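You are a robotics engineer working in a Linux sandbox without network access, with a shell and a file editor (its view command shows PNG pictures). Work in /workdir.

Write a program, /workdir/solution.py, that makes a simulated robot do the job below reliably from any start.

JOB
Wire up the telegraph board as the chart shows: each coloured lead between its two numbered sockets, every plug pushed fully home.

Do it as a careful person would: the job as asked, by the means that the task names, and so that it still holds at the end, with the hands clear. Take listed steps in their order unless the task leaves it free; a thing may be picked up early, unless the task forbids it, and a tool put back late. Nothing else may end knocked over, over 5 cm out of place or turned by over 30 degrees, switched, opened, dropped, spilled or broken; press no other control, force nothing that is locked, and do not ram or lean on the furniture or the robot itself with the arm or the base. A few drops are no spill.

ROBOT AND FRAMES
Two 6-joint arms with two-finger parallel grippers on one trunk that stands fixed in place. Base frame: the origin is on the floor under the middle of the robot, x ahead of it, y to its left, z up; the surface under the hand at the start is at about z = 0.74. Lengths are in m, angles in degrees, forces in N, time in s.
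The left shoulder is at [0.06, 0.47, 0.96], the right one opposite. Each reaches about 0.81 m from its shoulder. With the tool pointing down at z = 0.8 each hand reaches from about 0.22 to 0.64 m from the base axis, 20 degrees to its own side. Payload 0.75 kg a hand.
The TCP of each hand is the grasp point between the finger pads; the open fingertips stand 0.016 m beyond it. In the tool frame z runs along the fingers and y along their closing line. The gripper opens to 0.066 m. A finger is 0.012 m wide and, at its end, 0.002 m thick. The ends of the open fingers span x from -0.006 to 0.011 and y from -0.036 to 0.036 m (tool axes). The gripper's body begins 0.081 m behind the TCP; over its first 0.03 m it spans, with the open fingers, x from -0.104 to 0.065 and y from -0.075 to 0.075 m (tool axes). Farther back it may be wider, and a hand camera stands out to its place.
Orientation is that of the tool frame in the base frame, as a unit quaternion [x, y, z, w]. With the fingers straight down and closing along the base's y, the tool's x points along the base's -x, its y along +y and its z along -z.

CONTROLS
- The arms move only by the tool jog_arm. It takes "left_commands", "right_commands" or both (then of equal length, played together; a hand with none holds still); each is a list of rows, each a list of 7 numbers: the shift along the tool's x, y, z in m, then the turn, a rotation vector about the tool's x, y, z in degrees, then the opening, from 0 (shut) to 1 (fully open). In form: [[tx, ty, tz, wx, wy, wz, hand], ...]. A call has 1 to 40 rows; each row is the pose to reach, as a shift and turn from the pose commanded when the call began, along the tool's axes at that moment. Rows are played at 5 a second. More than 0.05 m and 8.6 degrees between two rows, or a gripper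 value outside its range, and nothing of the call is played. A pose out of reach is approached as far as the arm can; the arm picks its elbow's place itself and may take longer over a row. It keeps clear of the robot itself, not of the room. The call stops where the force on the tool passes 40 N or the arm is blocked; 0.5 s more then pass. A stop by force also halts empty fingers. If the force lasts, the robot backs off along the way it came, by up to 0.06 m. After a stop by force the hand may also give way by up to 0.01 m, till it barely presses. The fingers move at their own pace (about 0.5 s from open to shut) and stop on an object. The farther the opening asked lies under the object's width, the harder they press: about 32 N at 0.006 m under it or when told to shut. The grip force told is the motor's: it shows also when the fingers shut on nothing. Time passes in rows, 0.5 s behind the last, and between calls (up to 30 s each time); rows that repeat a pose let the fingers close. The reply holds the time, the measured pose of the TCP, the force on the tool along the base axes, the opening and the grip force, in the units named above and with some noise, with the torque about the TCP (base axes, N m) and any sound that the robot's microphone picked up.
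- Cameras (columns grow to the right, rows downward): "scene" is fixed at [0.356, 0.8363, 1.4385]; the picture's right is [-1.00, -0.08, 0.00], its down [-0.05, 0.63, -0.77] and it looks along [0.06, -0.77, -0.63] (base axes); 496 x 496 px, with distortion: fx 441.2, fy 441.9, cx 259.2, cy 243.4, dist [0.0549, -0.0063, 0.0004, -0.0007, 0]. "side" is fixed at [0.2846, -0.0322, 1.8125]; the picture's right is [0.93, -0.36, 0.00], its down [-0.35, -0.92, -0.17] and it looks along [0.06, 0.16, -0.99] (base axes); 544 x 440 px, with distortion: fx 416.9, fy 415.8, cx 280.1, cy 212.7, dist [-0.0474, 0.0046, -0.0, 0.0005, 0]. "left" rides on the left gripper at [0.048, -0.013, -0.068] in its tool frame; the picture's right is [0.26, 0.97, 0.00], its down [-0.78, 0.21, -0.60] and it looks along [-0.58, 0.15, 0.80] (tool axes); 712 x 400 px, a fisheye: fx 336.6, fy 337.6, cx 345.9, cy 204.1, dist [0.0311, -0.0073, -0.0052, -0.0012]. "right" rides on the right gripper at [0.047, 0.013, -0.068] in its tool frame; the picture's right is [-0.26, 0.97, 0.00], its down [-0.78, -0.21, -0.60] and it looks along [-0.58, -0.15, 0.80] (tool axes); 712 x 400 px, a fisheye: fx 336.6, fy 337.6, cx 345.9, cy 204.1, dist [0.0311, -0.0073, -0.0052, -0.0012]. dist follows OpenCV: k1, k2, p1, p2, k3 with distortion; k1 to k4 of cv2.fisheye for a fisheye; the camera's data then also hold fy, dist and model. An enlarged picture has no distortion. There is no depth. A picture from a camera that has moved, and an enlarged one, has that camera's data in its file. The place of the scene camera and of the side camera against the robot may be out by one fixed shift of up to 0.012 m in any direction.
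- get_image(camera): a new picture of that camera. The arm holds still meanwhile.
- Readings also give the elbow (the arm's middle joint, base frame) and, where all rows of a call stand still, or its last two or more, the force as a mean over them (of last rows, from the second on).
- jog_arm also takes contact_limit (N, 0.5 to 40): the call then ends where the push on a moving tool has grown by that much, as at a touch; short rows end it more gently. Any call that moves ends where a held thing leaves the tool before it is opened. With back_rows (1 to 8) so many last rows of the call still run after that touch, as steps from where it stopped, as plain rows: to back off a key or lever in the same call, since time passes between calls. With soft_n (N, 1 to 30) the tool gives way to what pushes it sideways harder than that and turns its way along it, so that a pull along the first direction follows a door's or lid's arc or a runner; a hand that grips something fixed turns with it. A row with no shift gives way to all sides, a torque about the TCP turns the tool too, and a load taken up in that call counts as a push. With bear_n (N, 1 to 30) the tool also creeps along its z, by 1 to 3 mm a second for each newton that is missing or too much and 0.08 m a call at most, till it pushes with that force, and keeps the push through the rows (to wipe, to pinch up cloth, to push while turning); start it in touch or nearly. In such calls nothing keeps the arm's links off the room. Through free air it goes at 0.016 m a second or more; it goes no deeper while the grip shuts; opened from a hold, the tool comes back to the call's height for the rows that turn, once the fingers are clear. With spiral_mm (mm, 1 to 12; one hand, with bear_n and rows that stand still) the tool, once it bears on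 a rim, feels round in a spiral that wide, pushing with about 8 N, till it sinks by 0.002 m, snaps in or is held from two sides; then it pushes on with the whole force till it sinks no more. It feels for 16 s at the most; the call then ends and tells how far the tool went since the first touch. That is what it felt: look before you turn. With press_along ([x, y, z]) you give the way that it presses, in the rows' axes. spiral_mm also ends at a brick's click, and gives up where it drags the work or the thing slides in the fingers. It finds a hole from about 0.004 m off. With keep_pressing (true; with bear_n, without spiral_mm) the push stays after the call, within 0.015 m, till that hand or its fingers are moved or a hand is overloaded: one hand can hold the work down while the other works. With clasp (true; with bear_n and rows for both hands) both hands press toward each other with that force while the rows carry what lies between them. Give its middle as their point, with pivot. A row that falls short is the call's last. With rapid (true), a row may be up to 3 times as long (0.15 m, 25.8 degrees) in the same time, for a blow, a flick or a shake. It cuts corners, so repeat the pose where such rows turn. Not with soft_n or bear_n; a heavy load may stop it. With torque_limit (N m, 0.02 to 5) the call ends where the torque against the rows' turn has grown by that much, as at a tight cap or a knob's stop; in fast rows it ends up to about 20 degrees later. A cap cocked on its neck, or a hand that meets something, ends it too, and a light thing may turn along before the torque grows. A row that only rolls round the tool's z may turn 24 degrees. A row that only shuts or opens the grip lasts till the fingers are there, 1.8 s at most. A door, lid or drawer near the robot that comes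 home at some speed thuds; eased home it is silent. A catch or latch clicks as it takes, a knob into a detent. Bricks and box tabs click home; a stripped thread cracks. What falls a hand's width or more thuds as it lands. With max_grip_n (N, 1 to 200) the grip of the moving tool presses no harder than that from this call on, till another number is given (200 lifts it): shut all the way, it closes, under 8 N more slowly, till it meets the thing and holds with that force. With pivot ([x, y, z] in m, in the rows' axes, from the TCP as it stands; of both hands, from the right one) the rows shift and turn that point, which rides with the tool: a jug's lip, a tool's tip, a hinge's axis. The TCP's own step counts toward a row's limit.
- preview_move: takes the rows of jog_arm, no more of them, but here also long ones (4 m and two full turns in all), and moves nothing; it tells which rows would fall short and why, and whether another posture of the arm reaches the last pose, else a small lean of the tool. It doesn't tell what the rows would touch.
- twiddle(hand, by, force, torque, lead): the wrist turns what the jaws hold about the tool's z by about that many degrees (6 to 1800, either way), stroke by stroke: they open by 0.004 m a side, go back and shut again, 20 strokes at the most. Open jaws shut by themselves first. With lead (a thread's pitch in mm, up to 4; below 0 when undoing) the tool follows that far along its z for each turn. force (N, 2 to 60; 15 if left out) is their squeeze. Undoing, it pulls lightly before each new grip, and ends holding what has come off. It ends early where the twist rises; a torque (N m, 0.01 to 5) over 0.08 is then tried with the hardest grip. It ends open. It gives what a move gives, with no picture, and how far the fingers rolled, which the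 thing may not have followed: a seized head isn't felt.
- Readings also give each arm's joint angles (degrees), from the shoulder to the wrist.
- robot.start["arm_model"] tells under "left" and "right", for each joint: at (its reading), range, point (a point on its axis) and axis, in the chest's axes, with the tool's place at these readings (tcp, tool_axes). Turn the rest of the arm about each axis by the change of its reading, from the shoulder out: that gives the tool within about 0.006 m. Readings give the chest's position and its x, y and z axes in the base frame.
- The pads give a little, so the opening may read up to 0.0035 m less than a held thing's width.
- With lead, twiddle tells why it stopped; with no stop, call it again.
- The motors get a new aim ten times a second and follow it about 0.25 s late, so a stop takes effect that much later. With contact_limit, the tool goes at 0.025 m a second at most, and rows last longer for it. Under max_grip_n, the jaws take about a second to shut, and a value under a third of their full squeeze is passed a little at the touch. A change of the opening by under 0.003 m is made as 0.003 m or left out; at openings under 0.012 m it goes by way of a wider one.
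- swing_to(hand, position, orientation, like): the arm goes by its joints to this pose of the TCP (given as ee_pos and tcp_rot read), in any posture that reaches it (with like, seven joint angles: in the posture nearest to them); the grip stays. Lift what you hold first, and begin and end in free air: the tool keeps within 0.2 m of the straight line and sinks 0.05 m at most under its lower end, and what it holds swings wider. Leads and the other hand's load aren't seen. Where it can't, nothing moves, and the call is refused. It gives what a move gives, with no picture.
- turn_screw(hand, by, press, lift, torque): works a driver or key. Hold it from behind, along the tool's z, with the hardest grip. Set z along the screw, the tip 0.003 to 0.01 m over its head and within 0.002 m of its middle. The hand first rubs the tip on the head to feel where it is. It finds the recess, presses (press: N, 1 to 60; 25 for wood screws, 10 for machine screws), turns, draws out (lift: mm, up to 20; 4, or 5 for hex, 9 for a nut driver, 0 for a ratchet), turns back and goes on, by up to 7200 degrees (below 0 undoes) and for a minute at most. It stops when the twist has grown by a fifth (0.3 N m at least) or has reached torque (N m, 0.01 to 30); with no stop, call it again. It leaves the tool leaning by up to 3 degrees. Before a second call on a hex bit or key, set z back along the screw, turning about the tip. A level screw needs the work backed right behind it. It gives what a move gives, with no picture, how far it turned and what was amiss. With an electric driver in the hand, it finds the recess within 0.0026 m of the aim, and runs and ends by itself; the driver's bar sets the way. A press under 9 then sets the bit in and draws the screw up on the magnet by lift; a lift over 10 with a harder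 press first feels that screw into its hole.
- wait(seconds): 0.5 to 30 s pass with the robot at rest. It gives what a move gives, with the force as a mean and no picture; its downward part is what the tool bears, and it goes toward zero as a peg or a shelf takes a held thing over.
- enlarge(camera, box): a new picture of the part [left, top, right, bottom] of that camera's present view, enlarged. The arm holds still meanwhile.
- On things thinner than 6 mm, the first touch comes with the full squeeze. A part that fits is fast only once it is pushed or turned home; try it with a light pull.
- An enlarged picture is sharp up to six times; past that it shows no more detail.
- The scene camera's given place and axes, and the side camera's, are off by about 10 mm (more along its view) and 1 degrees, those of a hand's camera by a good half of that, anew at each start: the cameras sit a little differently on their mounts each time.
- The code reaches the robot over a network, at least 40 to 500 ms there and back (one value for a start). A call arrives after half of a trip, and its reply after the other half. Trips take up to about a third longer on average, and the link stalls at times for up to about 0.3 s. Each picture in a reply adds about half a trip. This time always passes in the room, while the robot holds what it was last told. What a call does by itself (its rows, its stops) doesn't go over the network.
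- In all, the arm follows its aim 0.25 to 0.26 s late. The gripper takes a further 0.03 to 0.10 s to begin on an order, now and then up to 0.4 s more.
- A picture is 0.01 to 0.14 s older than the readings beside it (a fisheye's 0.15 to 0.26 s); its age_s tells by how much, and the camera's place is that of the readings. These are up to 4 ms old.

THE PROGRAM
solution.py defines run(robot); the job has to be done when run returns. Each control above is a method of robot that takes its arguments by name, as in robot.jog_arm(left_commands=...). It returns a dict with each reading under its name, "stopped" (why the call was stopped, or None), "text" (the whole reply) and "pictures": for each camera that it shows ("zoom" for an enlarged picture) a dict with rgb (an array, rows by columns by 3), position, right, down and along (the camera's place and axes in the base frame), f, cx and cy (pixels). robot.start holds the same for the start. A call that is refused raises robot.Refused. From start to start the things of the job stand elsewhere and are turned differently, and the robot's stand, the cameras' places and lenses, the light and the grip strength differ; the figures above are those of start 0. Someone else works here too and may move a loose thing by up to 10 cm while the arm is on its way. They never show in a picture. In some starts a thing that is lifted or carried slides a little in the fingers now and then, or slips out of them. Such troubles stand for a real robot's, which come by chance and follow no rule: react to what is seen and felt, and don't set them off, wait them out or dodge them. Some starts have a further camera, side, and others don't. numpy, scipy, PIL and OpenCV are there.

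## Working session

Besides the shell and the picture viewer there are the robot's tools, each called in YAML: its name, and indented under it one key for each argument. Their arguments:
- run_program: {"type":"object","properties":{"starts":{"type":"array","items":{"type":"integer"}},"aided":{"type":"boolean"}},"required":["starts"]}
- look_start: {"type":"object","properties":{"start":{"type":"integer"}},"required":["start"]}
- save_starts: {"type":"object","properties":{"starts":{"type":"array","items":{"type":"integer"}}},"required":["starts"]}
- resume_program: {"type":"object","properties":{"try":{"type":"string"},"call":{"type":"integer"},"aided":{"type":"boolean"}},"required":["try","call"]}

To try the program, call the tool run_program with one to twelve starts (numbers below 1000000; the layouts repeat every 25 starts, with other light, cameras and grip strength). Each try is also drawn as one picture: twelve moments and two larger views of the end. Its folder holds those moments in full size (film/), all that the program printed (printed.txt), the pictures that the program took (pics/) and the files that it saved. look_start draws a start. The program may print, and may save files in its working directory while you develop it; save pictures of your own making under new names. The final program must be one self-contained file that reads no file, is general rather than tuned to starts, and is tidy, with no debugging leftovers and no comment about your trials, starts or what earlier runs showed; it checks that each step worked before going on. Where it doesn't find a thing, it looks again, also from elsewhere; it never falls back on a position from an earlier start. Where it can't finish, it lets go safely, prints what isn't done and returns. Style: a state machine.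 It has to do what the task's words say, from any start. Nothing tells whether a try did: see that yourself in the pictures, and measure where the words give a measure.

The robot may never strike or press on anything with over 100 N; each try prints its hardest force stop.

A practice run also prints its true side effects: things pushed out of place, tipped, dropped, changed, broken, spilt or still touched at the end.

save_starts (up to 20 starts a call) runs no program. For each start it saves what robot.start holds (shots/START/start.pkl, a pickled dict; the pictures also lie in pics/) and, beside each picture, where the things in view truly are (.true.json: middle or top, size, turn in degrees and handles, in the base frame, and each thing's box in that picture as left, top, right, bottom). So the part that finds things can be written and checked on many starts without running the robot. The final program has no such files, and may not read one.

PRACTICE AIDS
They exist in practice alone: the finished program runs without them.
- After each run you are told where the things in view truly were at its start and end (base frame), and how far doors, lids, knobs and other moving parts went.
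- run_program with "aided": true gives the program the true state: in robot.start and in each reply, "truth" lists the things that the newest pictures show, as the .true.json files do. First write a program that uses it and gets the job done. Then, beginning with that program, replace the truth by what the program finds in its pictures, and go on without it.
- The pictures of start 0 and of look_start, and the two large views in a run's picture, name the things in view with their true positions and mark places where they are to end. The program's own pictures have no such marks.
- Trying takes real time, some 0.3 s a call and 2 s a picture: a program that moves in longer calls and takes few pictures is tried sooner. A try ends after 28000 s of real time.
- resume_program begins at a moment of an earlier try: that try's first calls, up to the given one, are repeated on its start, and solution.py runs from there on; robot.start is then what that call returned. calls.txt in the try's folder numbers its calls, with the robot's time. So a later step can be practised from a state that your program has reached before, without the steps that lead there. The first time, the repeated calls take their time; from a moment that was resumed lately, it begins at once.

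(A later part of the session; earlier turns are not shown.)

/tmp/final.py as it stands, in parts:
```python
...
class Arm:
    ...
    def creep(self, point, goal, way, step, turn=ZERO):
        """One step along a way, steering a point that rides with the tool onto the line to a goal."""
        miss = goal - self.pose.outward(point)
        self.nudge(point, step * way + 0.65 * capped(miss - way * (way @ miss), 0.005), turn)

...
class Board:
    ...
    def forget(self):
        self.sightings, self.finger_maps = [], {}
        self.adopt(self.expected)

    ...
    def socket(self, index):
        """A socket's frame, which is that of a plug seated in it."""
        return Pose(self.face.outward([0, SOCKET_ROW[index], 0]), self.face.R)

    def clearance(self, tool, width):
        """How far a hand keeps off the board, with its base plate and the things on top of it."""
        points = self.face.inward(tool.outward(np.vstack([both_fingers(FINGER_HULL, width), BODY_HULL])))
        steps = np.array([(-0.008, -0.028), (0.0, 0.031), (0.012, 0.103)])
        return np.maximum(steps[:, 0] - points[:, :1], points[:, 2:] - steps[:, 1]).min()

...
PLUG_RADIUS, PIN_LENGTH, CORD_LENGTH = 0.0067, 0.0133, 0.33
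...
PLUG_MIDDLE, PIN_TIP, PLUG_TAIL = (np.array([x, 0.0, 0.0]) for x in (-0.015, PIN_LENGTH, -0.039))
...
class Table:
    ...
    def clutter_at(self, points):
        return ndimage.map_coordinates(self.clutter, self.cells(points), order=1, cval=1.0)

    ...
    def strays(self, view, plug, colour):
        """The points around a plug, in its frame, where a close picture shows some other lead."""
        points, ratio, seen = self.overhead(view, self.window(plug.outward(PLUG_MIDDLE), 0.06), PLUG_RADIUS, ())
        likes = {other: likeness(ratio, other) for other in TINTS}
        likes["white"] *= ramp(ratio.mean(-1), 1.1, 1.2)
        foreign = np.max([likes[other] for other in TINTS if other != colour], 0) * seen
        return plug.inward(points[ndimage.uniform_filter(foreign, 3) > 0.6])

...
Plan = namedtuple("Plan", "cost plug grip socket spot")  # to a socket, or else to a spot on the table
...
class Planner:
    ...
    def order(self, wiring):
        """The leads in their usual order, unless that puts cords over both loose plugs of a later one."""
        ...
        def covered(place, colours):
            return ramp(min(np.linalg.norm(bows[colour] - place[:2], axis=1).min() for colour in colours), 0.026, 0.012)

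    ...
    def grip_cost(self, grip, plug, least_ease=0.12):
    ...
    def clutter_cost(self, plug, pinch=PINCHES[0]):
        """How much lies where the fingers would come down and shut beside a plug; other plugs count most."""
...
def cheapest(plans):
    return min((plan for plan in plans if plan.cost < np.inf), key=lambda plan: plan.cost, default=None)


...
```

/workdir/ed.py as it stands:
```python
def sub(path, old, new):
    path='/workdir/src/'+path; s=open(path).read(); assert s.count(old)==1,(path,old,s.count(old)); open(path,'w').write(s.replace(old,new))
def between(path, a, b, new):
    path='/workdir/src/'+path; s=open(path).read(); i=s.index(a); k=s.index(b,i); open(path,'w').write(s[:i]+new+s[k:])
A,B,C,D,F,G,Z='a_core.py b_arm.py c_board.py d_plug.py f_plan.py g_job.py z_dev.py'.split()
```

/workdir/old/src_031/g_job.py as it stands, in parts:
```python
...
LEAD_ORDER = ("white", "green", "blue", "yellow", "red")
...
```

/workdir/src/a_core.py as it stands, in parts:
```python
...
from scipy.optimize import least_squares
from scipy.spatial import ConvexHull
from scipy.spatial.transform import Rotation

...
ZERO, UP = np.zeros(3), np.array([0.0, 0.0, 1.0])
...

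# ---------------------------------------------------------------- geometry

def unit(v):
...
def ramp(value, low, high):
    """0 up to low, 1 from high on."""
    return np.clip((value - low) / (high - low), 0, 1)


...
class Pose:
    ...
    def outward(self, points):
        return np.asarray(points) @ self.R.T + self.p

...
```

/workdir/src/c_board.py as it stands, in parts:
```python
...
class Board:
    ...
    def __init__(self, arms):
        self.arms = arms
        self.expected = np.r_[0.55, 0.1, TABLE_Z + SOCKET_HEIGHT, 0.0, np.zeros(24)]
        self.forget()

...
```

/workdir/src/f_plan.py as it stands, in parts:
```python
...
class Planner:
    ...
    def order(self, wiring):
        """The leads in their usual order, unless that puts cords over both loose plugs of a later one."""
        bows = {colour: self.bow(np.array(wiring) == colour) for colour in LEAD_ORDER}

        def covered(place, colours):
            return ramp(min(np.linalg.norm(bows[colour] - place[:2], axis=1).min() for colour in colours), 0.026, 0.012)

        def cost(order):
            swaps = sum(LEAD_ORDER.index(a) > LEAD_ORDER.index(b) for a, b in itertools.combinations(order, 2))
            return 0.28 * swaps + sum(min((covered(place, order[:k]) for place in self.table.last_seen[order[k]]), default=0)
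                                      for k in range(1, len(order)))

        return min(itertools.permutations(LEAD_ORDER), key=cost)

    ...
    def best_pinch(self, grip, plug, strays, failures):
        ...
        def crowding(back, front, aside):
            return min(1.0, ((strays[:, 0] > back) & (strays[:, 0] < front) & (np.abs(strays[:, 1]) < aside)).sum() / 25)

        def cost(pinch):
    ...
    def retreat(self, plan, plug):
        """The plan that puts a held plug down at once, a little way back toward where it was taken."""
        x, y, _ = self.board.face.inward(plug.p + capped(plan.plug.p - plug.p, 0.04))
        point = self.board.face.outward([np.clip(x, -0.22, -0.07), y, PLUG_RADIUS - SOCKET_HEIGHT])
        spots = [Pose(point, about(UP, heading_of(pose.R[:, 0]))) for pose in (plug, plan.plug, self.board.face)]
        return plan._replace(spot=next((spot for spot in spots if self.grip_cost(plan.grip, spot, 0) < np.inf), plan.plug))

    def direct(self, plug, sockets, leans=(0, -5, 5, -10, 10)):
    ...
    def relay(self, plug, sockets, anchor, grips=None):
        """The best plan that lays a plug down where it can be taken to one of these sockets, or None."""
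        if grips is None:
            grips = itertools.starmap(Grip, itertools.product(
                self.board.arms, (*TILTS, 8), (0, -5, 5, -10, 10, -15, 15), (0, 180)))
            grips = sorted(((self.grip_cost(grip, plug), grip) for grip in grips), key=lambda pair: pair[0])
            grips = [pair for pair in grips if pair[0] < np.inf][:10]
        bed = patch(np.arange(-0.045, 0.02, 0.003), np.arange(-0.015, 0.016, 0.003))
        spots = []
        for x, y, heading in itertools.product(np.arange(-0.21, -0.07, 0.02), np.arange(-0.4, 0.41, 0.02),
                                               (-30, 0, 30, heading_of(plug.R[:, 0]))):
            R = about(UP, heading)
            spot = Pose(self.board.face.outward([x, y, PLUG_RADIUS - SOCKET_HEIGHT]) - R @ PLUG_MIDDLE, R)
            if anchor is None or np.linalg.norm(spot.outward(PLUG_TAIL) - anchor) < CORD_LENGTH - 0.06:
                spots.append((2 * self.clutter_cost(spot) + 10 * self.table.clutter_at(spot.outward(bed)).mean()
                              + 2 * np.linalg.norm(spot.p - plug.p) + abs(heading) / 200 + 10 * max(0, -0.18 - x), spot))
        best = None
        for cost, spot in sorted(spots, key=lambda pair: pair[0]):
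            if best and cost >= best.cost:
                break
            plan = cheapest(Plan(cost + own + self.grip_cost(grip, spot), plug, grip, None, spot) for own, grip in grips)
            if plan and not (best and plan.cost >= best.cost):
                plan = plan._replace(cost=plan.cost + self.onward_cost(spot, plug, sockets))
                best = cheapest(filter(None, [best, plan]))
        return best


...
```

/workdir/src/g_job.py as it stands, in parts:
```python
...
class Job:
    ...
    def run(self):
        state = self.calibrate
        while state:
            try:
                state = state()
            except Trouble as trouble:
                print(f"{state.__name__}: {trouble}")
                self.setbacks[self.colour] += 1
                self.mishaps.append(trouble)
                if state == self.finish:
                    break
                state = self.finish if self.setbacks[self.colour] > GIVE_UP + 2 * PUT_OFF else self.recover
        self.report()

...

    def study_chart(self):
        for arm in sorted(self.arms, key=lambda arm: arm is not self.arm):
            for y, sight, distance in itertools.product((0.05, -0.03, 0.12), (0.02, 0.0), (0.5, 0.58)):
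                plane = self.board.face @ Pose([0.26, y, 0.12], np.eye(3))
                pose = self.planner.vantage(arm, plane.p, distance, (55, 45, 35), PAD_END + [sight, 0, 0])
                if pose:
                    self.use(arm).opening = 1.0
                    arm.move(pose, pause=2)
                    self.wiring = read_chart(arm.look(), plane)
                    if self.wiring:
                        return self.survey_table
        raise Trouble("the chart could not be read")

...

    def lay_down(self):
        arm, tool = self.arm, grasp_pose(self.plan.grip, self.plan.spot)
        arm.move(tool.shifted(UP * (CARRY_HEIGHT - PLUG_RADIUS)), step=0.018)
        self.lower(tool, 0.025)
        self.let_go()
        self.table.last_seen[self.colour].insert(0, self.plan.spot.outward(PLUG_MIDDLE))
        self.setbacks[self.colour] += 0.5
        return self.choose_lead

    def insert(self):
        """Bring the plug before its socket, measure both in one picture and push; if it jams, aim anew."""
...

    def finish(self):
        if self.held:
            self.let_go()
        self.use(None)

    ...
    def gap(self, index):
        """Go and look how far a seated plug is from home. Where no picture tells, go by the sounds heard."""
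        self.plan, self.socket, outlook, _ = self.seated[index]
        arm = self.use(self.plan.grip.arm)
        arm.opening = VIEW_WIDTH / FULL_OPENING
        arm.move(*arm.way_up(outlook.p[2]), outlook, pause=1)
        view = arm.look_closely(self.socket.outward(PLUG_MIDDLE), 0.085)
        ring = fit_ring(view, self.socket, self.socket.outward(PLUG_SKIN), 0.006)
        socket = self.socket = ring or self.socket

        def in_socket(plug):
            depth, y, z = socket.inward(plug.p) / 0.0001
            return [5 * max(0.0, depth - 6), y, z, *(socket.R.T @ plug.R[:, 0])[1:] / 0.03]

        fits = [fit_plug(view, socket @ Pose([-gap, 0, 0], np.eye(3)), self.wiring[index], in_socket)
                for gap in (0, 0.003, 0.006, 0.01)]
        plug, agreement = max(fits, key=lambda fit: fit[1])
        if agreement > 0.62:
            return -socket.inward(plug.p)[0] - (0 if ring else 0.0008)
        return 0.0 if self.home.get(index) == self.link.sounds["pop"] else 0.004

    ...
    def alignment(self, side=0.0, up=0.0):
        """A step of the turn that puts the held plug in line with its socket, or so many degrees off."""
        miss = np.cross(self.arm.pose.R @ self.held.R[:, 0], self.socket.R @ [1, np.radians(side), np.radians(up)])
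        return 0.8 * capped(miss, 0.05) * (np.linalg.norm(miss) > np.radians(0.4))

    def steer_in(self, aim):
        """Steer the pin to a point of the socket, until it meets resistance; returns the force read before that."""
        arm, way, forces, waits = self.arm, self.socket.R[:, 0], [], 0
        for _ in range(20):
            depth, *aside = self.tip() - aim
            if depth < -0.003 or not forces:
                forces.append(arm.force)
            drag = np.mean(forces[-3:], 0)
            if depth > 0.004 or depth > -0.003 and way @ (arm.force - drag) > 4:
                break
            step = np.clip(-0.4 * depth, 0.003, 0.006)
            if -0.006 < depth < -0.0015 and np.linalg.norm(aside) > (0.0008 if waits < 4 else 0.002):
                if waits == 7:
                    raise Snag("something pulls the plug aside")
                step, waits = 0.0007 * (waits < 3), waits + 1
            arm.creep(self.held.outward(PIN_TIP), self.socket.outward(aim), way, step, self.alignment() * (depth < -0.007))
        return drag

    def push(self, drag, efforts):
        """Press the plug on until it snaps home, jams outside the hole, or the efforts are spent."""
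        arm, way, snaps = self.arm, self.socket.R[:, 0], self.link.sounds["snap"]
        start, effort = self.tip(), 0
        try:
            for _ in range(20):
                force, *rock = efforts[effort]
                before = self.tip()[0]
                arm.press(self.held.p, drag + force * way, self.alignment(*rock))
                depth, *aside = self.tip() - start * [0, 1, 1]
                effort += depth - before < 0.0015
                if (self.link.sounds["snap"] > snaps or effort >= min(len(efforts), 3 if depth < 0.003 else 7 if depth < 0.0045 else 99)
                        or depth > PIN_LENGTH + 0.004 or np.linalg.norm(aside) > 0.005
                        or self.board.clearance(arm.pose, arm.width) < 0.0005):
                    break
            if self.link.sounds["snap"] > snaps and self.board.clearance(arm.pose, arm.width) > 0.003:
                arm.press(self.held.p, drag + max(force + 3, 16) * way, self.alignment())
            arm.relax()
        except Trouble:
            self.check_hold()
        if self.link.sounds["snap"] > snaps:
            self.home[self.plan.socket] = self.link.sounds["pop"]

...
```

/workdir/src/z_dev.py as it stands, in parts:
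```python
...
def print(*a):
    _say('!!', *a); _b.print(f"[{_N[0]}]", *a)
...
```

```bash
cd /workdir && cat > /tmp/e.py <<'EOF'
import sys; sys.path.insert(0,'/workdir')
from ed import *
between(F, '        def covered(place, colours):', '        return min(itertools.permutations', '''        def covered(colour, earlier):
            gaps = [min(np.linalg.norm(bows[other] - place[:2], axis=1).min() for other in earlier)
                    for place in self.table.last_seen[colour]]
            return ramp(max(gaps, default=1), 0.026, 0.012)

        def cost(order):
            swaps = sum(LEAD_ORDER.index(a) > LEAD_ORDER.index(b) for a, b in itertools.combinations(order, 2))
            return 0.28 * swaps + sum(covered(order[k], order[:k]) for k in range(1, len(order)))

''')
sub(F, '''            return min(1.0, ((strays[:, 0] > back) & (strays[:, 0] < front) & (np.abs(strays[:, 1]) < aside)).sum() / 25)
''', '''            within = (strays[:, 0] > back) & (strays[:, 0] < front) & (np.abs(strays[:, 1]) < aside)
            return min(1.0, within.sum() / 25)
''')
sub(F, '''        return plan._replace(spot=next((spot for spot in spots if self.grip_cost(plan.grip, spot, 0) < np.inf), plan.plug))
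''', '''        within_reach = (spot for spot in spots if self.grip_cost(plan.grip, spot, 0) < np.inf)
        return plan._replace(spot=next(within_reach, plan.plug))
''')
sub(F, '''                spots.append((2 * self.clutter_cost(spot) + 10 * self.table.clutter_at(spot.outward(bed)).mean()
                              + 2 * np.linalg.norm(spot.p - plug.p) + abs(heading) / 200 + 10 * max(0, -0.18 - x), spot))
''', '''                clutter = 2 * self.clutter_cost(spot) + 10 * self.table.clutter_at(spot.outward(bed)).mean()
                detour = 2 * np.linalg.norm(spot.p - plug.p) + abs(heading) / 200 + 10 * max(0, -0.18 - x)
                spots.append((clutter + detour, spot))
''')
sub(F, '''            plan = cheapest(Plan(cost + own + self.grip_cost(grip, spot), plug, grip, None, spot) for own, grip in grips)
''', '''            plan = cheapest(Plan(cost + own + self.grip_cost(grip, spot), plug, grip, None, spot)
                            for own, grip in grips)
''')
sub(G, '''            arm.creep(self.held.outward(PIN_TIP), self.socket.outward(aim), way, step, self.alignment() * (depth < -0.007))
''', '''            turn = self.alignment() if depth < -0.007 else ZERO
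            arm.creep(self.held.outward(PIN_TIP), self.socket.outward(aim), way, step, turn)
''')
between(G, '                if (self.link.sounds["snap"] > snaps or effort >=', '                    break\n            if self.link.sounds["snap"] > snaps and', '''                spent = effort >= len(efforts[:3] if depth < 0.003 else efforts[:7] if depth < 0.0045 else efforts)
                astray = depth > PIN_LENGTH + 0.004 or np.linalg.norm(aside) > 0.005
                cramped = self.board.clearance(arm.pose, arm.width) < 0.0005
                if self.link.sounds["snap"] > snaps or spent or astray or cramped:
''')
sub(G, '            except Trouble as trouble:\n                print(', '            except (Trouble, *FAILED_FITS) as trouble:\n                print(')
sub(A, '''# ---------------------------------------------------------------- geometry
''', '''FAILED_FITS = (ArithmeticError, ValueError, QhullError, cv2.error)  # what an unusable picture can lead to


# ---------------------------------------------------------------- geometry
''')
sub(A, 'from scipy.spatial import ConvexHull\n', 'from scipy.spatial import ConvexHull, QhullError\n')
sub(G, '''Where no picture tells, go by the sounds heard."""''', '''Where it hardly shows, go by the sounds heard."""''')
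sub(G, 'return 0.0 if self.home.get(index) == self.link.sounds["pop"] else 0.004', 'return 0.0 if agreement > 0.3 and self.home.get(index) == self.link.sounds["pop"] else 0.004')
sub(C, '''np.zeros(24)]
        self.forget()''', '''np.zeros(24)]  # only where the search begins
        self.forget()''')
sub(G, '''    def study_chart(self):
''', '''    def study_chart(self):
        """Read which colour belongs in each socket, from one viewpoint after another."""
''')
sub(G, '''    def lay_down(self):
''', '''    def lay_down(self):
        """Put the held plug down on the planned spot, to be looked for and taken afresh."""
''')
sub(G, '''    def finish(self):
''', '''    def finish(self):
        """Open the hand, and park both arms."""
''')
EOF
python3 /tmp/e.py && python3 -c "
import scipy,cv2,numpy; print(scipy.__version__,cv2.__version__,numpy.__version__)
from scipy.spatial import QhullError" && awk 'length>120{print FILENAME": "FNR": "length": "$0}' src/[a-w]_*.py; sed -n '/def push/,/def let_go/p' src/g_job.py; sed -n '/def report/,/def free_sockets/p' src/g_job.py; sed -n 15,36p src/a_core.py
```

```text
1.16.1 4.12.0 2.3.5
    def push(self, drag, efforts):
        """Press the plug on until it snaps home, jams outside the hole, or the efforts are spent."""
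        arm, way, snaps = self.arm, self.socket.R[:, 0], self.link.sounds["snap"]
        start, effort = self.tip(), 0
        try:
            for _ in range(20):
                force, *rock = efforts[effort]
                before = self.tip()[0]
                arm.press(self.held.p, drag + force * way, self.alignment(*rock))
                depth, *aside = self.tip() - start * [0, 1, 1]
                effort += depth - before < 0.0015
                spent = effort >= len(efforts[:3] if depth < 0.003 else efforts[:7] if depth < 0.0045 else efforts)
                astray = depth > PIN_LENGTH + 0.004 or np.linalg.norm(aside) > 0.005
                cramped = self.board.clearance(arm.pose, arm.width) < 0.0005
                if self.link.sounds["snap"] > snaps or spent or astray or cramped:
                    break
            if self.link.sounds["snap"] > snaps and self.board.clearance(arm.pose, arm.width) > 0.003:
                arm.press(self.held.p, drag + max(force + 3, 16) * way, self.alignment())
            arm.relax()
        except Trouble:
            self.check_hold()
        if self.link.sounds["snap"] > snaps:
            self.home[self.plan.socket] = self.link.sounds["pop"]

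    def let_go(self):
    def report(self):
        if not self.wiring:
            print("Not done: no lead is wired, as the board or the chart was not found.")
        for index, colour in enumerate(self.wiring or []):
            if index not in self.home:
                print(f"Not done: the {colour} plug is not home in socket {index + 1}.")

    # looking

    def first_sight(self, arm):
        """Look for the row of sockets from afar, from one place after another."""
        for x, z, heading, tilt in ((0.32, 0.97, 0, 32), (0.32, 0.97, 8, 24), (0.30, 1.0, -8, 38),
                                    (0.27, 1.02, 15, 30), (0.27, 1.02, -15, 22), (0.27, 0.94, 0, 42)):
            pose = Pose([x, 0.04 + 0.08 * arm.side, z], attitude(heading, tilt))
            if arm.ease(pose) > 0:
                arm.move(pose, pause=2)
                view = arm.look()
                arm.grey = table_grey(view)
                if self.board.note_sockets(view):
                    self.board.fit()
                    return view
        raise Trouble(f"the {arm.hand} camera does not find the board")

    def free_sockets(self):
from scipy.optimize import least_squares
from scipy.spatial import ConvexHull, QhullError
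from scipy.spatial.transform import Rotation

HANDS = ("left", "right")
ZERO, UP = np.zeros(3), np.array([0.0, 0.0, 1.0])
TABLE_Z = 0.74


class Trouble(Exception):
    """A step did not work out; the state machine decides what follows."""


class Snag(Trouble):
    """Something holds the hand back."""


FAILED_FITS = (ArithmeticError, ValueError, QhullError, cv2.error)  # what an unusable picture can lead to


# ---------------------------------------------------------------- geometry
```

```bash
cd /workdir && cat src/[a-w]_*.py > solution.py && python3 -c "
import importlib.util as u
s=u.spec_from_file_location('s','solution.py'); m=u.module_from_spec(s); s.loader.exec_module(m); print(m.run)" && grep -n -i -E "open\(|pickle|debug|trial|start [0-9]|_DEV" solution.py; cp -r src old/src_036; cp solution.py old/final_036.py
```

```text
<function run at 0x7f80736a6f20>
```

run_program:
  starts: [4019,5021,6023,7002,8010,9013,10020,11022,12024,13014,14009,15011]

```text
start 4019: the program ran to its end; ended at 833 s after 607 calls; force stops 0; side effects: none; picture: runs/036_start4019/film.png
truly, at the start (base frame, m): red lead middle [0.308, 0.29, 0.744]; red plug middle [0.416, 0.325, 0.746], turned -86.0 degrees; red plug middle [0.42, 0.269, 0.746], turned -86.0 degrees; blue lead middle [0.395, -0.225, 0.743]; blue plug middle [0.464, -0.135, 0.746], turned -52.0 degrees; blue plug middle [0.499, -0.18, 0.746], turned -52.0 degrees; green lead middle [0.349, 0.175, 0.743]; green plug middle [0.462, 0.166, 0.746], turned -109.0 degrees; green plug middle [0.443, 0.113, 0.746], turned -109.0 degrees; yellow lead middle [0.343, 0.368, 0.743]; yellow plug middle [0.435, 0.434, 0.746], turned -69.0 degrees; yellow plug middle [0.456, 0.381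, 0.746], turned -69.0 degrees; white lead middle [0.386, -0.087, 0.743]; white plug middle [0.461, -0.002, 0.746], turned -55.0 degrees; white plug middle [0.492, -0.048, 0.746], turned -55.0 degrees
truly, at the end (base frame, m): red lead middle [0.433, 0.281, 0.756]; red plug middle [0.532, 0.394, 0.776], turned -90.0 degrees; red plug middle [0.532, 0.176, 0.776], turned -90.0 degrees; blue lead middle [0.432, 0.012, 0.756]; blue plug middle [0.532, 0.124, 0.776], turned -90.0 degrees; blue plug middle [0.532, -0.094, 0.776], turned -90.0 degrees; green lead middle [0.424, -0.079, 0.755]; green plug middle [0.531, -0.011, 0.776], turned -90.0 degrees; green plug middle [0.532, -0.146, 0.776], turned -90.0 degrees; yellow lead middle [0.433, 0.152, 0.756]; yellow plug middle [0.532, 0.259, 0.776], turned -90.0 degrees; yellow plug middle [0.532, 0.041, 0.776], turned -90.0 degrees; white lead middle [0.475, 0.384, 0.776]; white plug middle [0.531, 0.311, 0.776], turned 90.0 degrees; white plug middle [0.532, 0.446, 0.776], turned -90.0 degrees
insert: the plug does not sit in the fingers as it should

start 5021: the program ran to its end; ended at 796 s after 490 calls; force stops 0; side effects: none; picture: runs/036_start5021/film.png
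truly, at the start (base frame, m): red lead middle [0.367, 0.285, 0.744]; red plug middle [0.466, 0.341, 0.747], turned -75.0 degrees; red plug middle [0.481, 0.287, 0.746], turned -75.0 degrees; blue lead middle [0.321, -0.101, 0.743]; blue plug middle [0.433, -0.116, 0.746], turned -112.0 degrees; blue plug middle [0.412, -0.168, 0.746], turned -112.0 degrees; green lead middle [0.335, 0.11, 0.744]; green plug middle [0.435, 0.162, 0.746], turned -77.0 degrees; green plug middle [0.448, 0.107, 0.746], turned -77.0 degrees; yellow lead middle [0.374, 0.361, 0.743]; yellow plug middle [0.444, 0.45, 0.746], turned -53.0 degrees; yellow plug middle [0.479, 0.406, 0.746], turned -53.0 degrees; white lead middle [0.371, 0.062, 0.743]; white plug middle [0.481, 0.036, 0.746], turned -118.0 degrees; white plug middle [0.455, -0.014, 0.746], turned -118.0 degrees
truly, at the end (base frame, m): red lead middle [0.432, 0.284, 0.758]; red plug middle [0.532, 0.394, 0.776], turned -90.0 degrees; red plug middle [0.532, 0.176, 0.776], turned -90.0 degrees; blue lead middle [0.432, 0.015, 0.756]; blue plug middle [0.532, 0.124, 0.776], turned -90.0 degrees; blue plug middle [0.532, -0.094, 0.776], turned -90.0 degrees; green lead middle [0.425, -0.081, 0.755]; green plug middle [0.532, -0.011, 0.776], turned -90.0 degrees; green plug middle [0.532, -0.146, 0.776], turned -90.0 degrees; yellow lead middle [0.434, 0.151, 0.754]; yellow plug middle [0.532, 0.259, 0.776], turned -90.0 degrees; yellow plug middle [0.532, 0.041, 0.776], turned -90.0 degrees; white lead middle [0.425, 0.38, 0.755]; white plug middle [0.532, 0.446, 0.776], turned -90.0 degrees; white plug middle [0.532, 0.311, 0.776], turned -90.0 degrees

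start 6023: the program ran to its end; ended at 739 s after 512 calls; force stops 0; side effects: none; picture: runs/036_start6023/film.png
truly, at the start (base frame, m): red lead middle [0.364, 0.311, 0.743]; red plug middle [0.476, 0.293, 0.746], turned -113.0 degrees; red plug middle [0.454, 0.242, 0.746], turned -113.0 degrees; blue lead middle [0.39, -0.174, 0.743]; blue plug middle [0.502, -0.156, 0.746], turned -95.0 degrees; blue plug middle [0.497, -0.212, 0.746], turned -95.0 degrees; green lead middle [0.346, 0.04, 0.744]; green plug middle [0.442, 0.102, 0.746], turned -74.0 degrees; green plug middle [0.458, 0.049, 0.747], turned -74.0 degrees; yellow lead middle [0.352, 0.389, 0.744]; yellow plug middle [0.443, 0.454, 0.746], turned -67.0 degrees; yellow plug middle [0.466, 0.405, 0.747], turned -72.0 degrees; white lead middle [0.367, 0.0, 0.743]; white plug middle [0.481, 0.005, 0.746], turned -101.0 degrees; white plug middle [0.467, -0.049, 0.746], turned -102.0 degrees
truly, at the end (base frame, m): red lead middle [0.432, 0.234, 0.758]; red plug middle [0.532, 0.344, 0.776], turned -90.0 degrees; red plug middle [0.532, 0.126, 0.776], turned -90.0 degrees; blue lead middle [0.437, -0.021, 0.765]; blue plug middle [0.532, -0.144, 0.776], turned -90.0 degrees; blue plug middle [0.532, 0.074, 0.776], turned 90.0 degrees; green lead middle [0.424, -0.127, 0.757]; green plug middle [0.532, -0.061, 0.776], turned -90.0 degrees; green plug middle [0.532, -0.196, 0.776], turned -90.0 degrees; yellow lead middle [0.433, 0.102, 0.755]; yellow plug middle [0.532, 0.209, 0.776], turned -90.0 degrees; yellow plug middle [0.532, -0.009, 0.776], turned -91.0 degrees; white lead middle [0.426, 0.329, 0.755]; white plug middle [0.532, 0.396, 0.776], turned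 -90.0 degrees; white plug middle [0.532, 0.261, 0.776], turned -90.0 degrees

start 7002: the program ran to its end; ended at 1167 s after 682 calls; force stops 0; side effects: none; picture: runs/036_start7002/film.png
truly, at the start (base frame, m): red lead middle [0.388, 0.266, 0.743]; red plug middle [0.492, 0.31, 0.746], turned -81.0 degrees; red plug middle [0.5, 0.255, 0.746], turned -81.0 degrees; blue lead middle [0.374, -0.238, 0.744]; blue plug middle [0.471, -0.179, 0.747], turned -74.0 degrees; blue plug middle [0.489, -0.233, 0.746], turned -73.0 degrees; green lead middle [0.379, 0.126, 0.743]; green plug middle [0.492, 0.119, 0.746], turned -108.0 degrees; green plug middle [0.476, 0.066, 0.746], turned -108.0 degrees; yellow lead middle [0.238, 0.385, 0.732]; yellow plug middle [0.35, 0.385, 0.747], turned -104.0 degrees; yellow plug middle [0.336, 0.332, 0.746], turned -104.0 degrees; white lead middle [0.382, -0.138, 0.743]; white plug middle [0.469, -0.067, 0.746], turned -65.0 degrees; white plug middle [0.493, -0.118, 0.746], turned -65.0 degrees
truly, at the end (base frame, m): red lead middle [0.437, 0.249, 0.764]; red plug middle [0.532, 0.126, 0.776], turned -90.0 degrees; red plug middle [0.532, 0.344, 0.776], turned 91.0 degrees; blue lead middle [0.432, -0.044, 0.757]; blue plug middle [0.532, 0.074, 0.776], turned -90.0 degrees; blue plug middle [0.532, -0.144, 0.776], turned -90.0 degrees; green lead middle [0.441, -0.099, 0.768]; green plug middle [0.532, -0.196, 0.776], turned -91.0 degrees; green plug middle [0.532, -0.061, 0.776], turned 90.0 degrees; yellow lead middle [0.433, 0.101, 0.756]; yellow plug middle [0.532, 0.209, 0.776], turned -90.0 degrees; yellow plug middle [0.532, -0.009, 0.776], turned -90.0 degrees; white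 lead middle [0.431, 0.313, 0.775]; white plug middle [0.532, 0.261, 0.776], turned 90.0 degrees; white plug middle [0.532, 0.396, 0.776], turned -90.0 degrees
pick_up: the plug is not under the hand
lay_down: the right arm was stopped: stopped in row 9 (right hand): the arm was blocked; the commanded pose is now the measured one

start 8010: the program ran to its end; ended at 952 s after 648 calls; force stops 1, the hardest at 40 N; side effects: none; picture: runs/036_start8010/film.png
truly, at the start (base frame, m): red lead middle [0.368, 0.16, 0.743]; red plug middle [0.451, 0.237, 0.746], turned -61.0 degrees; red plug middle [0.478, 0.188, 0.746], turned -61.0 degrees; blue lead middle [0.38, -0.21, 0.743]; blue plug middle [0.461, -0.13, 0.746], turned -60.0 degrees; blue plug middle [0.49, -0.179, 0.746], turned -60.0 degrees; green lead middle [0.336, 0.094, 0.744]; green plug middle [0.442, 0.133, 0.746], turned -85.0 degrees; green plug middle [0.448, 0.077, 0.746], turned -85.0 degrees; yellow lead middle [0.33, 0.432, 0.743]; yellow plug middle [0.439, 0.398, 0.746], turned -122.0 degrees; yellow plug middle [0.409, 0.35, 0.746], turned -122.0 degrees; white lead middle [0.309, -0.067, 0.743]; white plug middle [0.409, -0.013, 0.746], turned -76.0 degrees; white plug middle [0.422, -0.068, 0.746], turned -76.0 degrees
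truly, at the end (base frame, m): red lead middle [0.431, 0.239, 0.76]; red plug middle [0.532, 0.344, 0.776], turned -90.0 degrees; red plug middle [0.532, 0.126, 0.776], turned -90.0 degrees; blue lead middle [0.438, -0.02, 0.766]; blue plug middle [0.532, -0.144, 0.776], turned -90.0 degrees; blue plug middle [0.532, 0.074, 0.776], turned 90.0 degrees; green lead middle [0.426, -0.109, 0.764]; green plug middle [0.532, -0.061, 0.776], turned -90.0 degrees; green plug middle [0.532, -0.196, 0.776], turned -90.0 degrees; yellow lead middle [0.472, 0.091, 0.773]; yellow plug middle [0.532, 0.209, 0.776], turned 90.0 degrees; yellow plug middle [0.532, -0.009, 0.776], turned 90.0 degrees; white lead middle [0.427, 0.322, 0.773]; white plug middle [0.532, 0.396, 0.776], turned -90.0 degrees; white plug middle [0.531, 0.261, 0.776], turned -90.0 degrees
pick_up: something is in the fingers' way
draw_free: the left arm was stopped: stopped in row 6 (left hand): the force on the tool passed its limit at 40 N (the readings are from after the stop); the commanded pose is now the measured one
insert: the plug does not sit in the fingers as it should

start 9013: the program ran to its end; ended at 1479 s after 854 calls; force stops 0; side effects: none; picture: runs/036_start9013/film.png
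truly, at the start (base frame, m): red lead middle [0.305, 0.152, 0.743]; red plug middle [0.396, 0.221, 0.746], turned -66.0 degrees; red plug middle [0.417, 0.169, 0.747], turned -67.0 degrees; blue lead middle [0.379, -0.254, 0.743]; blue plug middle [0.485, -0.214, 0.746], turned -84.0 degrees; blue plug middle [0.491, -0.27, 0.746], turned -84.0 degrees; green lead middle [0.376, 0.047, 0.744]; green plug middle [0.48, 0.086, 0.746], turned -87.0 degrees; green plug middle [0.49, 0.03, 0.746], turned -81.0 degrees; yellow lead middle [0.342, 0.357, 0.743]; yellow plug middle [0.45, 0.39, 0.746], turned -88.0 degrees; yellow plug middle [0.453, 0.334, 0.746], turned -88.0 degrees; white lead middle [0.303, 0.047, 0.744]; white plug middle [0.41, 0.018, 0.746], turned -120.0 degrees; white plug middle [0.387, -0.03, 0.746], turned -118.0 degrees
truly, at the end (base frame, m): red lead middle [0.436, 0.246, 0.768]; red plug middle [0.532, 0.344, 0.776], turned -89.0 degrees; red plug middle [0.532, 0.126, 0.776], turned 90.0 degrees; blue lead middle [0.434, -0.047, 0.757]; blue plug middle [0.532, 0.074, 0.776], turned -89.0 degrees; blue plug middle [0.532, -0.144, 0.776], turned -90.0 degrees; green lead middle [0.442, -0.102, 0.768]; green plug middle [0.532, -0.196, 0.776], turned -91.0 degrees; green plug middle [0.532, -0.061, 0.776], turned 90.0 degrees; yellow lead middle [0.433, 0.104, 0.755]; yellow plug middle [0.532, 0.209, 0.776], turned -90.0 degrees; yellow plug middle [0.532, -0.009, 0.776], turned -90.0 degrees; white lead middle [0.425, 0.327, 0.756]; white plug middle [0.532, 0.396, 0.776], turned -90.0 degrees; white plug middle [0.532, 0.261, 0.776], turned -90.0 degrees
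lay_down: the right arm was stopped: stopped in row 9 (right hand): the arm was blocked; the commanded pose is now the measured one
lay_down: the right arm was stopped: stopped in row 4 (right hand): the arm was blocked; the commanded pose is now the measured one
lay_down: the right arm was stopped: stopped in row 4 (right hand): the arm was blocked; the commanded pose is now the measured one

start 10020: the program ran to its end; ended at 961 s after 677 calls; force stops 0; side effects: none; picture: runs/036_start10020/film.png
truly, at the start (base frame, m): red lead middle [0.329, 0.271, 0.744]; red plug middle [0.439, 0.24, 0.746], turned -121.0 degrees; red plug middle [0.41, 0.193, 0.746], turned -121.0 degrees; blue lead middle [0.394, -0.145, 0.743]; blue plug middle [0.498, -0.19, 0.746], turned -128.0 degrees; blue plug middle [0.464, -0.234, 0.746], turned -128.0 degrees; green lead middle [0.356, 0.157, 0.743]; green plug middle [0.469, 0.145, 0.746], turned -110.0 degrees; green plug middle [0.45, 0.093, 0.746], turned -110.0 degrees; yellow lead middle [0.273, 0.315, 0.741]; yellow plug middle [0.386, 0.327, 0.746], turned -99.0 degrees; yellow plug middle [0.377, 0.272, 0.747], turned -98.0 degrees; white lead middle [0.361, -0.008, 0.743]; white plug middle [0.474, -0.003, 0.746], turned -102.0 degrees; white plug middle [0.462, -0.058, 0.746], turned -102.0 degrees
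truly, at the end (base frame, m): red lead middle [0.432, 0.232, 0.758]; red plug middle [0.532, 0.344, 0.776], turned -90.0 degrees; red plug middle [0.532, 0.126, 0.776], turned -90.0 degrees; blue lead middle [0.431, -0.045, 0.76]; blue plug middle [0.532, 0.074, 0.776], turned -90.0 degrees; blue plug middle [0.532, -0.144, 0.776], turned -90.0 degrees; green lead middle [0.431, -0.122, 0.768]; green plug middle [0.532, -0.196, 0.776], turned 90.0 degrees; green plug middle [0.532, -0.061, 0.776], turned -90.0 degrees; yellow lead middle [0.434, 0.099, 0.755]; yellow plug middle [0.532, 0.209, 0.776], turned -90.0 degrees; yellow plug middle [0.532, -0.009, 0.776], turned -90.0 degrees; white lead middle [0.425, 0.33, 0.755]; white plug middle [0.532, 0.396, 0.776], turned -90.0 degrees; white plug middle [0.532, 0.261, 0.776], turned -90.0 degrees
pick_up: no hand can take the plug as it lies
pick_up: no hand can take the plug as it lies
pick_up: no hand can take the plug as it lies
pick_up: no hand can take the plug as it lies
pick_up: no hand can take the plug as it lies
pick_up: no hand can take the plug as it lies

start 11022: the program ran to its end; ended at 955 s after 656 calls; force stops 0; side effects: none; picture: runs/036_start11022/film.png
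truly, at the start (base frame, m): red lead middle [0.381, 0.176, 0.743]; red plug middle [0.463, 0.254, 0.746], turned -61.0 degrees; red plug middle [0.491, 0.205, 0.746], turned -61.0 degrees; blue lead middle [0.314, -0.2, 0.743]; blue plug middle [0.419, -0.156, 0.746], turned -81.0 degrees; blue plug middle [0.427, -0.211, 0.746], turned -81.0 degrees; green lead middle [0.373, 0.014, 0.743]; green plug middle [0.471, 0.072, 0.746], turned -73.0 degrees; green plug middle [0.486, 0.018, 0.746], turned -72.0 degrees; yellow lead middle [0.376, 0.312, 0.743]; yellow plug middle [0.446, 0.402, 0.746], turned -52.0 degrees; yellow plug middle [0.48, 0.357, 0.746], turned -52.0 degrees; white lead middle [0.316, -0.066, 0.744]; white plug middle [0.426, -0.039, 0.746], turned -92.0 degrees; white plug middle [0.426, -0.096, 0.746], turned -90.0 degrees
truly, at the end (base frame, m): red lead middle [0.439, 0.251, 0.765]; red plug middle [0.532, 0.126, 0.776], turned -90.0 degrees; red plug middle [0.532, 0.344, 0.776], turned 90.0 degrees; blue lead middle [0.432, -0.037, 0.757]; blue plug middle [0.532, 0.074, 0.776], turned -90.0 degrees; blue plug middle [0.532, -0.144, 0.776], turned -90.0 degrees; green lead middle [0.425, -0.129, 0.755]; green plug middle [0.532, -0.061, 0.776], turned -90.0 degrees; green plug middle [0.532, -0.196, 0.776], turned -90.0 degrees; yellow lead middle [0.433, 0.108, 0.761]; yellow plug middle [0.532, 0.209, 0.776], turned -90.0 degrees; yellow plug middle [0.532, -0.009, 0.776], turned -90.0 degrees; white lead middle [0.425, 0.324, 0.759]; white plug middle [0.532, 0.396, 0.776], turned -90.0 degrees; white plug middle [0.532, 0.261, 0.776], turned -90.0 degrees
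confirm: the plug has left socket 4

start 12024: the program ran to its end; ended at 833 s after 589 calls; force stops 0; side effects: none; picture: runs/036_start12024/film.png
truly, at the start (base frame, m): red lead middle [0.389, 0.307, 0.743]; red plug middle [0.502, 0.316, 0.746], turned -100.0 degrees; red plug middle [0.492, 0.26, 0.746], turned -100.0 degrees; blue lead middle [0.319, -0.255, 0.743]; blue plug middle [0.388, -0.165, 0.746], turned -52.0 degrees; blue plug middle [0.422, -0.209, 0.746], turned -52.0 degrees; green lead middle [0.329, 0.157, 0.743]; green plug middle [0.442, 0.15, 0.746], turned -108.0 degrees; green plug middle [0.425, 0.097, 0.746], turned -108.0 degrees; yellow lead middle [0.34, 0.466, 0.743]; yellow plug middle [0.453, 0.455, 0.746], turned -110.0 degrees; yellow plug middle [0.434, 0.402, 0.746], turned -110.0 degrees; white lead middle [0.332, -0.017, 0.743]; white plug middle [0.445, -0.017, 0.746], turned -105.0 degrees; white plug middle [0.431, -0.071, 0.746], turned -105.0 degrees
truly, at the end (base frame, m): red lead middle [0.433, 0.232, 0.757]; red plug middle [0.532, 0.344, 0.776], turned -90.0 degrees; red plug middle [0.532, 0.126, 0.776], turned -90.0 degrees; blue lead middle [0.432, -0.035, 0.757]; blue plug middle [0.532, 0.074, 0.776], turned -90.0 degrees; blue plug middle [0.532, -0.144, 0.776], turned -90.0 degrees; green lead middle [0.425, -0.13, 0.754]; green plug middle [0.532, -0.061, 0.776], turned -90.0 degrees; green plug middle [0.532, -0.196, 0.776], turned -90.0 degrees; yellow lead middle [0.433, 0.102, 0.756]; yellow plug middle [0.532, 0.209, 0.776], turned -90.0 degrees; yellow plug middle [0.532, -0.009, 0.776], turned -90.0 degrees; white lead middle [0.425, 0.327, 0.755];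 white plug middle [0.532, 0.396, 0.776], turned -90.0 degrees; white plug middle [0.532, 0.261, 0.776], turned -90.0 degrees
pick_up: something is in the fingers' way

start 13014: the program ran to its end; ended at 917 s after 542 calls; force stops 0; side effects: none; picture: runs/036_start13014/film.png
truly, at the start (base frame, m): red lead middle [0.307, 0.317, 0.743]; red plug middle [0.418, 0.327, 0.747], turned -100.0 degrees; red plug middle [0.411, 0.271, 0.746], turned -99.0 degrees; blue lead middle [0.327, -0.185, 0.743]; blue plug middle [0.439, -0.167, 0.746], turned -95.0 degrees; blue plug middle [0.434, -0.222, 0.746], turned -95.0 degrees; green lead middle [0.286, 0.159, 0.743]; green plug middle [0.39, 0.205, 0.746], turned -81.0 degrees; green plug middle [0.399, 0.15, 0.746], turned -81.0 degrees; yellow lead middle [0.328, 0.389, 0.744]; yellow plug middle [0.439, 0.415, 0.746], turned -92.0 degrees; yellow plug middle [0.437, 0.359, 0.746], turned -92.0 degrees; white lead middle [0.329, -0.022, 0.743]; white plug middle [0.442, -0.019, 0.746], turned -102.0 degrees; white plug middle [0.43, -0.073, 0.746], turned -102.0 degrees
truly, at the end (base frame, m): red lead middle [0.382, 0.276, 0.759]; red plug middle [0.482, 0.394, 0.776], turned -90.0 degrees; red plug middle [0.482, 0.176, 0.776], turned -90.0 degrees; blue lead middle [0.382, 0.013, 0.756]; blue plug middle [0.482, 0.124, 0.776], turned -89.0 degrees; blue plug middle [0.482, -0.094, 0.776], turned -90.0 degrees; green lead middle [0.375, -0.078, 0.755]; green plug middle [0.482, -0.011, 0.776], turned -90.0 degrees; green plug middle [0.482, -0.146, 0.776], turned -90.0 degrees; yellow lead middle [0.382, 0.153, 0.757]; yellow plug middle [0.482, 0.259, 0.776],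 turned -90.0 degrees; yellow plug middle [0.482, 0.041, 0.776], turned -90.0 degrees; white lead middle [0.376, 0.377, 0.759]; white plug middle [0.482, 0.446, 0.776], turned -90.0 degrees; white plug middle [0.482, 0.311, 0.776], turned -90.0 degrees
lay_down: the left arm was stopped: stopped in row 10 (left hand): the arm was blocked; the commanded pose is now the measured one

start 14009: the program ran to its end; ended at 767 s after 555 calls; force stops 0; side effects: none; picture: runs/036_start14009/film.png
truly, at the start (base frame, m): red lead middle [0.369, 0.28, 0.744]; red plug middle [0.48, 0.257, 0.746], turned -116.0 degrees; red plug middle [0.455, 0.207, 0.747], turned -117.0 degrees; blue lead middle [0.295, -0.203, 0.742]; blue plug middle [0.388, -0.166, 0.746], turned -88.0 degrees; blue plug middle [0.422, -0.231, 0.746], turned -93.0 degrees; green lead middle [0.362, 0.178, 0.743]; green plug middle [0.469, 0.141, 0.746], turned -125.0 degrees; green plug middle [0.437, 0.095, 0.746], turned -124.0 degrees; yellow lead middle [0.333, 0.398, 0.743]; yellow plug middle [0.446, 0.397, 0.746], turned -105.0 degrees; yellow plug middle [0.432, 0.343, 0.746], turned -105.0 degrees; white lead middle [0.289, -0.084, 0.742]; white plug middle [0.387, -0.009, 0.746], turned -59.0 degrees; white plug middle [0.391, -0.066, 0.746], turned -64.0 degrees
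truly, at the end (base frame, m): red lead middle [0.434, 0.228, 0.755]; red plug middle [0.532, 0.344, 0.776], turned -89.0 degrees; red plug middle [0.532, 0.126, 0.776], turned -90.0 degrees; blue lead middle [0.433, -0.043, 0.756]; blue plug middle [0.532, 0.074, 0.776], turned -90.0 degrees; blue plug middle [0.532, -0.144, 0.776], turned -90.0 degrees; green lead middle [0.439, -0.098, 0.77]; green plug middle [0.532, -0.196, 0.776], turned -90.0 degrees; green plug middle [0.532, -0.061, 0.776], turned 90.0 degrees; yellow lead middle [0.433, 0.1, 0.757]; yellow plug middle [0.532, 0.209, 0.776], turned -90.0 degrees; yellow plug middle [0.531, -0.009, 0.776], turned -91.0 degrees; white lead middle [0.424, 0.328, 0.755]; white plug middle [0.531, 0.396, 0.776], turned -90.0 degrees; white plug middle [0.532, 0.261, 0.776], turned -90.0 degrees

start 15011: the program ran to its end; ended at 792 s after 577 calls; force stops 0; side effects: none; picture: runs/036_start15011/film.png
truly, at the start (base frame, m): red lead middle [0.347, 0.21, 0.743]; red plug middle [0.438, 0.278, 0.746], turned -67.0 degrees; red plug middle [0.459, 0.226, 0.746], turned -67.0 degrees; blue lead middle [0.257, -0.193, 0.739]; blue plug middle [0.365, -0.16, 0.746], turned -87.0 degrees; blue plug middle [0.368, -0.215, 0.746], turned -87.0 degrees; green lead middle [0.367, 0.091, 0.743]; green plug middle [0.464, 0.148, 0.746], turned -72.0 degrees; green plug middle [0.481, 0.095, 0.746], turned -72.0 degrees; yellow lead middle [0.359, 0.416, 0.743]; yellow plug middle [0.464, 0.374, 0.746], turned -127.0 degrees; yellow plug middle [0.431, 0.329, 0.746], turned -127.0 degrees; white lead middle [0.323, -0.024, 0.743]; white plug middle [0.437, -0.033, 0.746], turned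 -108.0 degrees; white plug middle [0.418, -0.086, 0.746], turned -110.0 degrees
truly, at the end (base frame, m): red lead middle [0.432, 0.234, 0.758]; red plug middle [0.532, 0.344, 0.776], turned -90.0 degrees; red plug middle [0.532, 0.126, 0.776], turned -90.0 degrees; blue lead middle [0.432, -0.038, 0.757]; blue plug middle [0.532, 0.074, 0.776], turned -90.0 degrees; blue plug middle [0.532, -0.144, 0.776], turned -90.0 degrees; green lead middle [0.425, -0.126, 0.756]; green plug middle [0.532, -0.061, 0.776], turned -90.0 degrees; green plug middle [0.532, -0.196, 0.776], turned -90.0 degrees; yellow lead middle [0.434, 0.101, 0.755]; yellow plug middle [0.532, 0.209, 0.776], turned -90.0 degrees; yellow plug middle [0.532, -0.009, 0.776], turned -90.0 degrees; white lead middle [0.424, 0.335, 0.756]; white plug middle [0.532, 0.396, 0.776], turned -90.0 degrees; white plug middle [0.532, 0.261, 0.776], turned -90.0 degrees
```

```bash
cd /workdir; for s in 7002 9013 13014 8010; do echo == $s; grep -n -i -E "block|limit" runs/036_start$s/calls.txt | cut -c1-200; done; head -c 900 runs/036_start9013/calls.txt; ls runs/036_start9013 runs/036_start9013/film
```

```text
== 7002
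== 9013
== 13014
== 8010
1 3.0 s jog_arm
2 5.5 s jog_arm
3 5.8 s get_image
4 8.1 s jog_arm
5 8.4 s get_image
6 11.7 s jog_arm
7 11.9 s get_image
8 15.2 s jog_arm
9 15.6 s get_image
10 20.1 s jog_arm
11 20.4 s get_image
12 24.4 s jog_arm
13 24.7 s get_image
14 29.2 s jog_arm
15 29.6 s get_image
16 34.1 s jog_arm
17 34.4 s get_image
18 39.2 s jog_arm
19 39.7 s get_image
20 45.7 s jog_arm
21 46.0 s get_image
22 50.0 s jog_arm
23 50.4 s get_image
24 56.7 s jog_arm
25 60.3 s jog_arm
26 60.6 s get_image
27 64.2 s jog_arm
28 64.5 s get_image
29 68.6 s jog_arm
30 68.9 s get_image
31 74.5 s jog_arm
32 74.8 s get_image
33 80.0 s jog_arm
34 80.3 s get_image
35 85.3 s jog_arm
36 85.6 s get_image
37 91.2 s jog_arm
38 91.5 s get_image
39 97.1 s jog_arm
40 97.4 s get_image
41 104.7 s jog_arm
42 105.0 s get_image
43 110.2 s jog_arm
44 110.5 s get_image
45 119.5 s jog_arm
46 119.8 s get_image
47 123.5 s jog_arm
48 123.9 s get_imruns/036_start9013:
calls.txt
film
film.png
pics
printed.txt
solution.py

runs/036_start9013/film:
00_0s.png
01_57s.png
02_97s.png
03_164s.png
04_228s.png
05_359s.png
06_498s.png
07_729s.png
08_855s.png
09_1052s.png
10_1229s.png
11_1479s.png
```

```bash
cd /workdir && cmp solution.py old/final_036.py && echo same && wc solution.py && ls runs | tail -15 && cat mk.sh && ls runs/036_start9013 | head && cat runs/036_start9013/printed.txt | head -60
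```

```text
same
 1850 10973 93500 solution.py
035_start115
035_start116
035_start118
036_start10020
036_start11022
036_start12024
036_start13014
036_start14009
036_start15011
036_start4019
036_start5021
036_start6023
036_start7002
036_start8010
036_start9013
cd /workdir; (cat src/[a-w]_*.py; echo; echo "_DEV = dict($1)"; cat src/z_dev.py) > solution.py; python3 -c "import ast;ast.parse(open('solution.py').read())"
calls.txt
film
film.png
pics
printed.txt
solution.py
lay_down: the right arm was stopped: stopped in row 9 (right hand): the arm was blocked; the commanded pose is now the measured one
lay_down: the right arm was stopped: stopped in row 4 (right hand): the arm was blocked; the commanded pose is now the measured one
lay_down: the right arm was stopped: stopped in row 4 (right hand): the arm was blocked; the commanded pose is now the measured one
```

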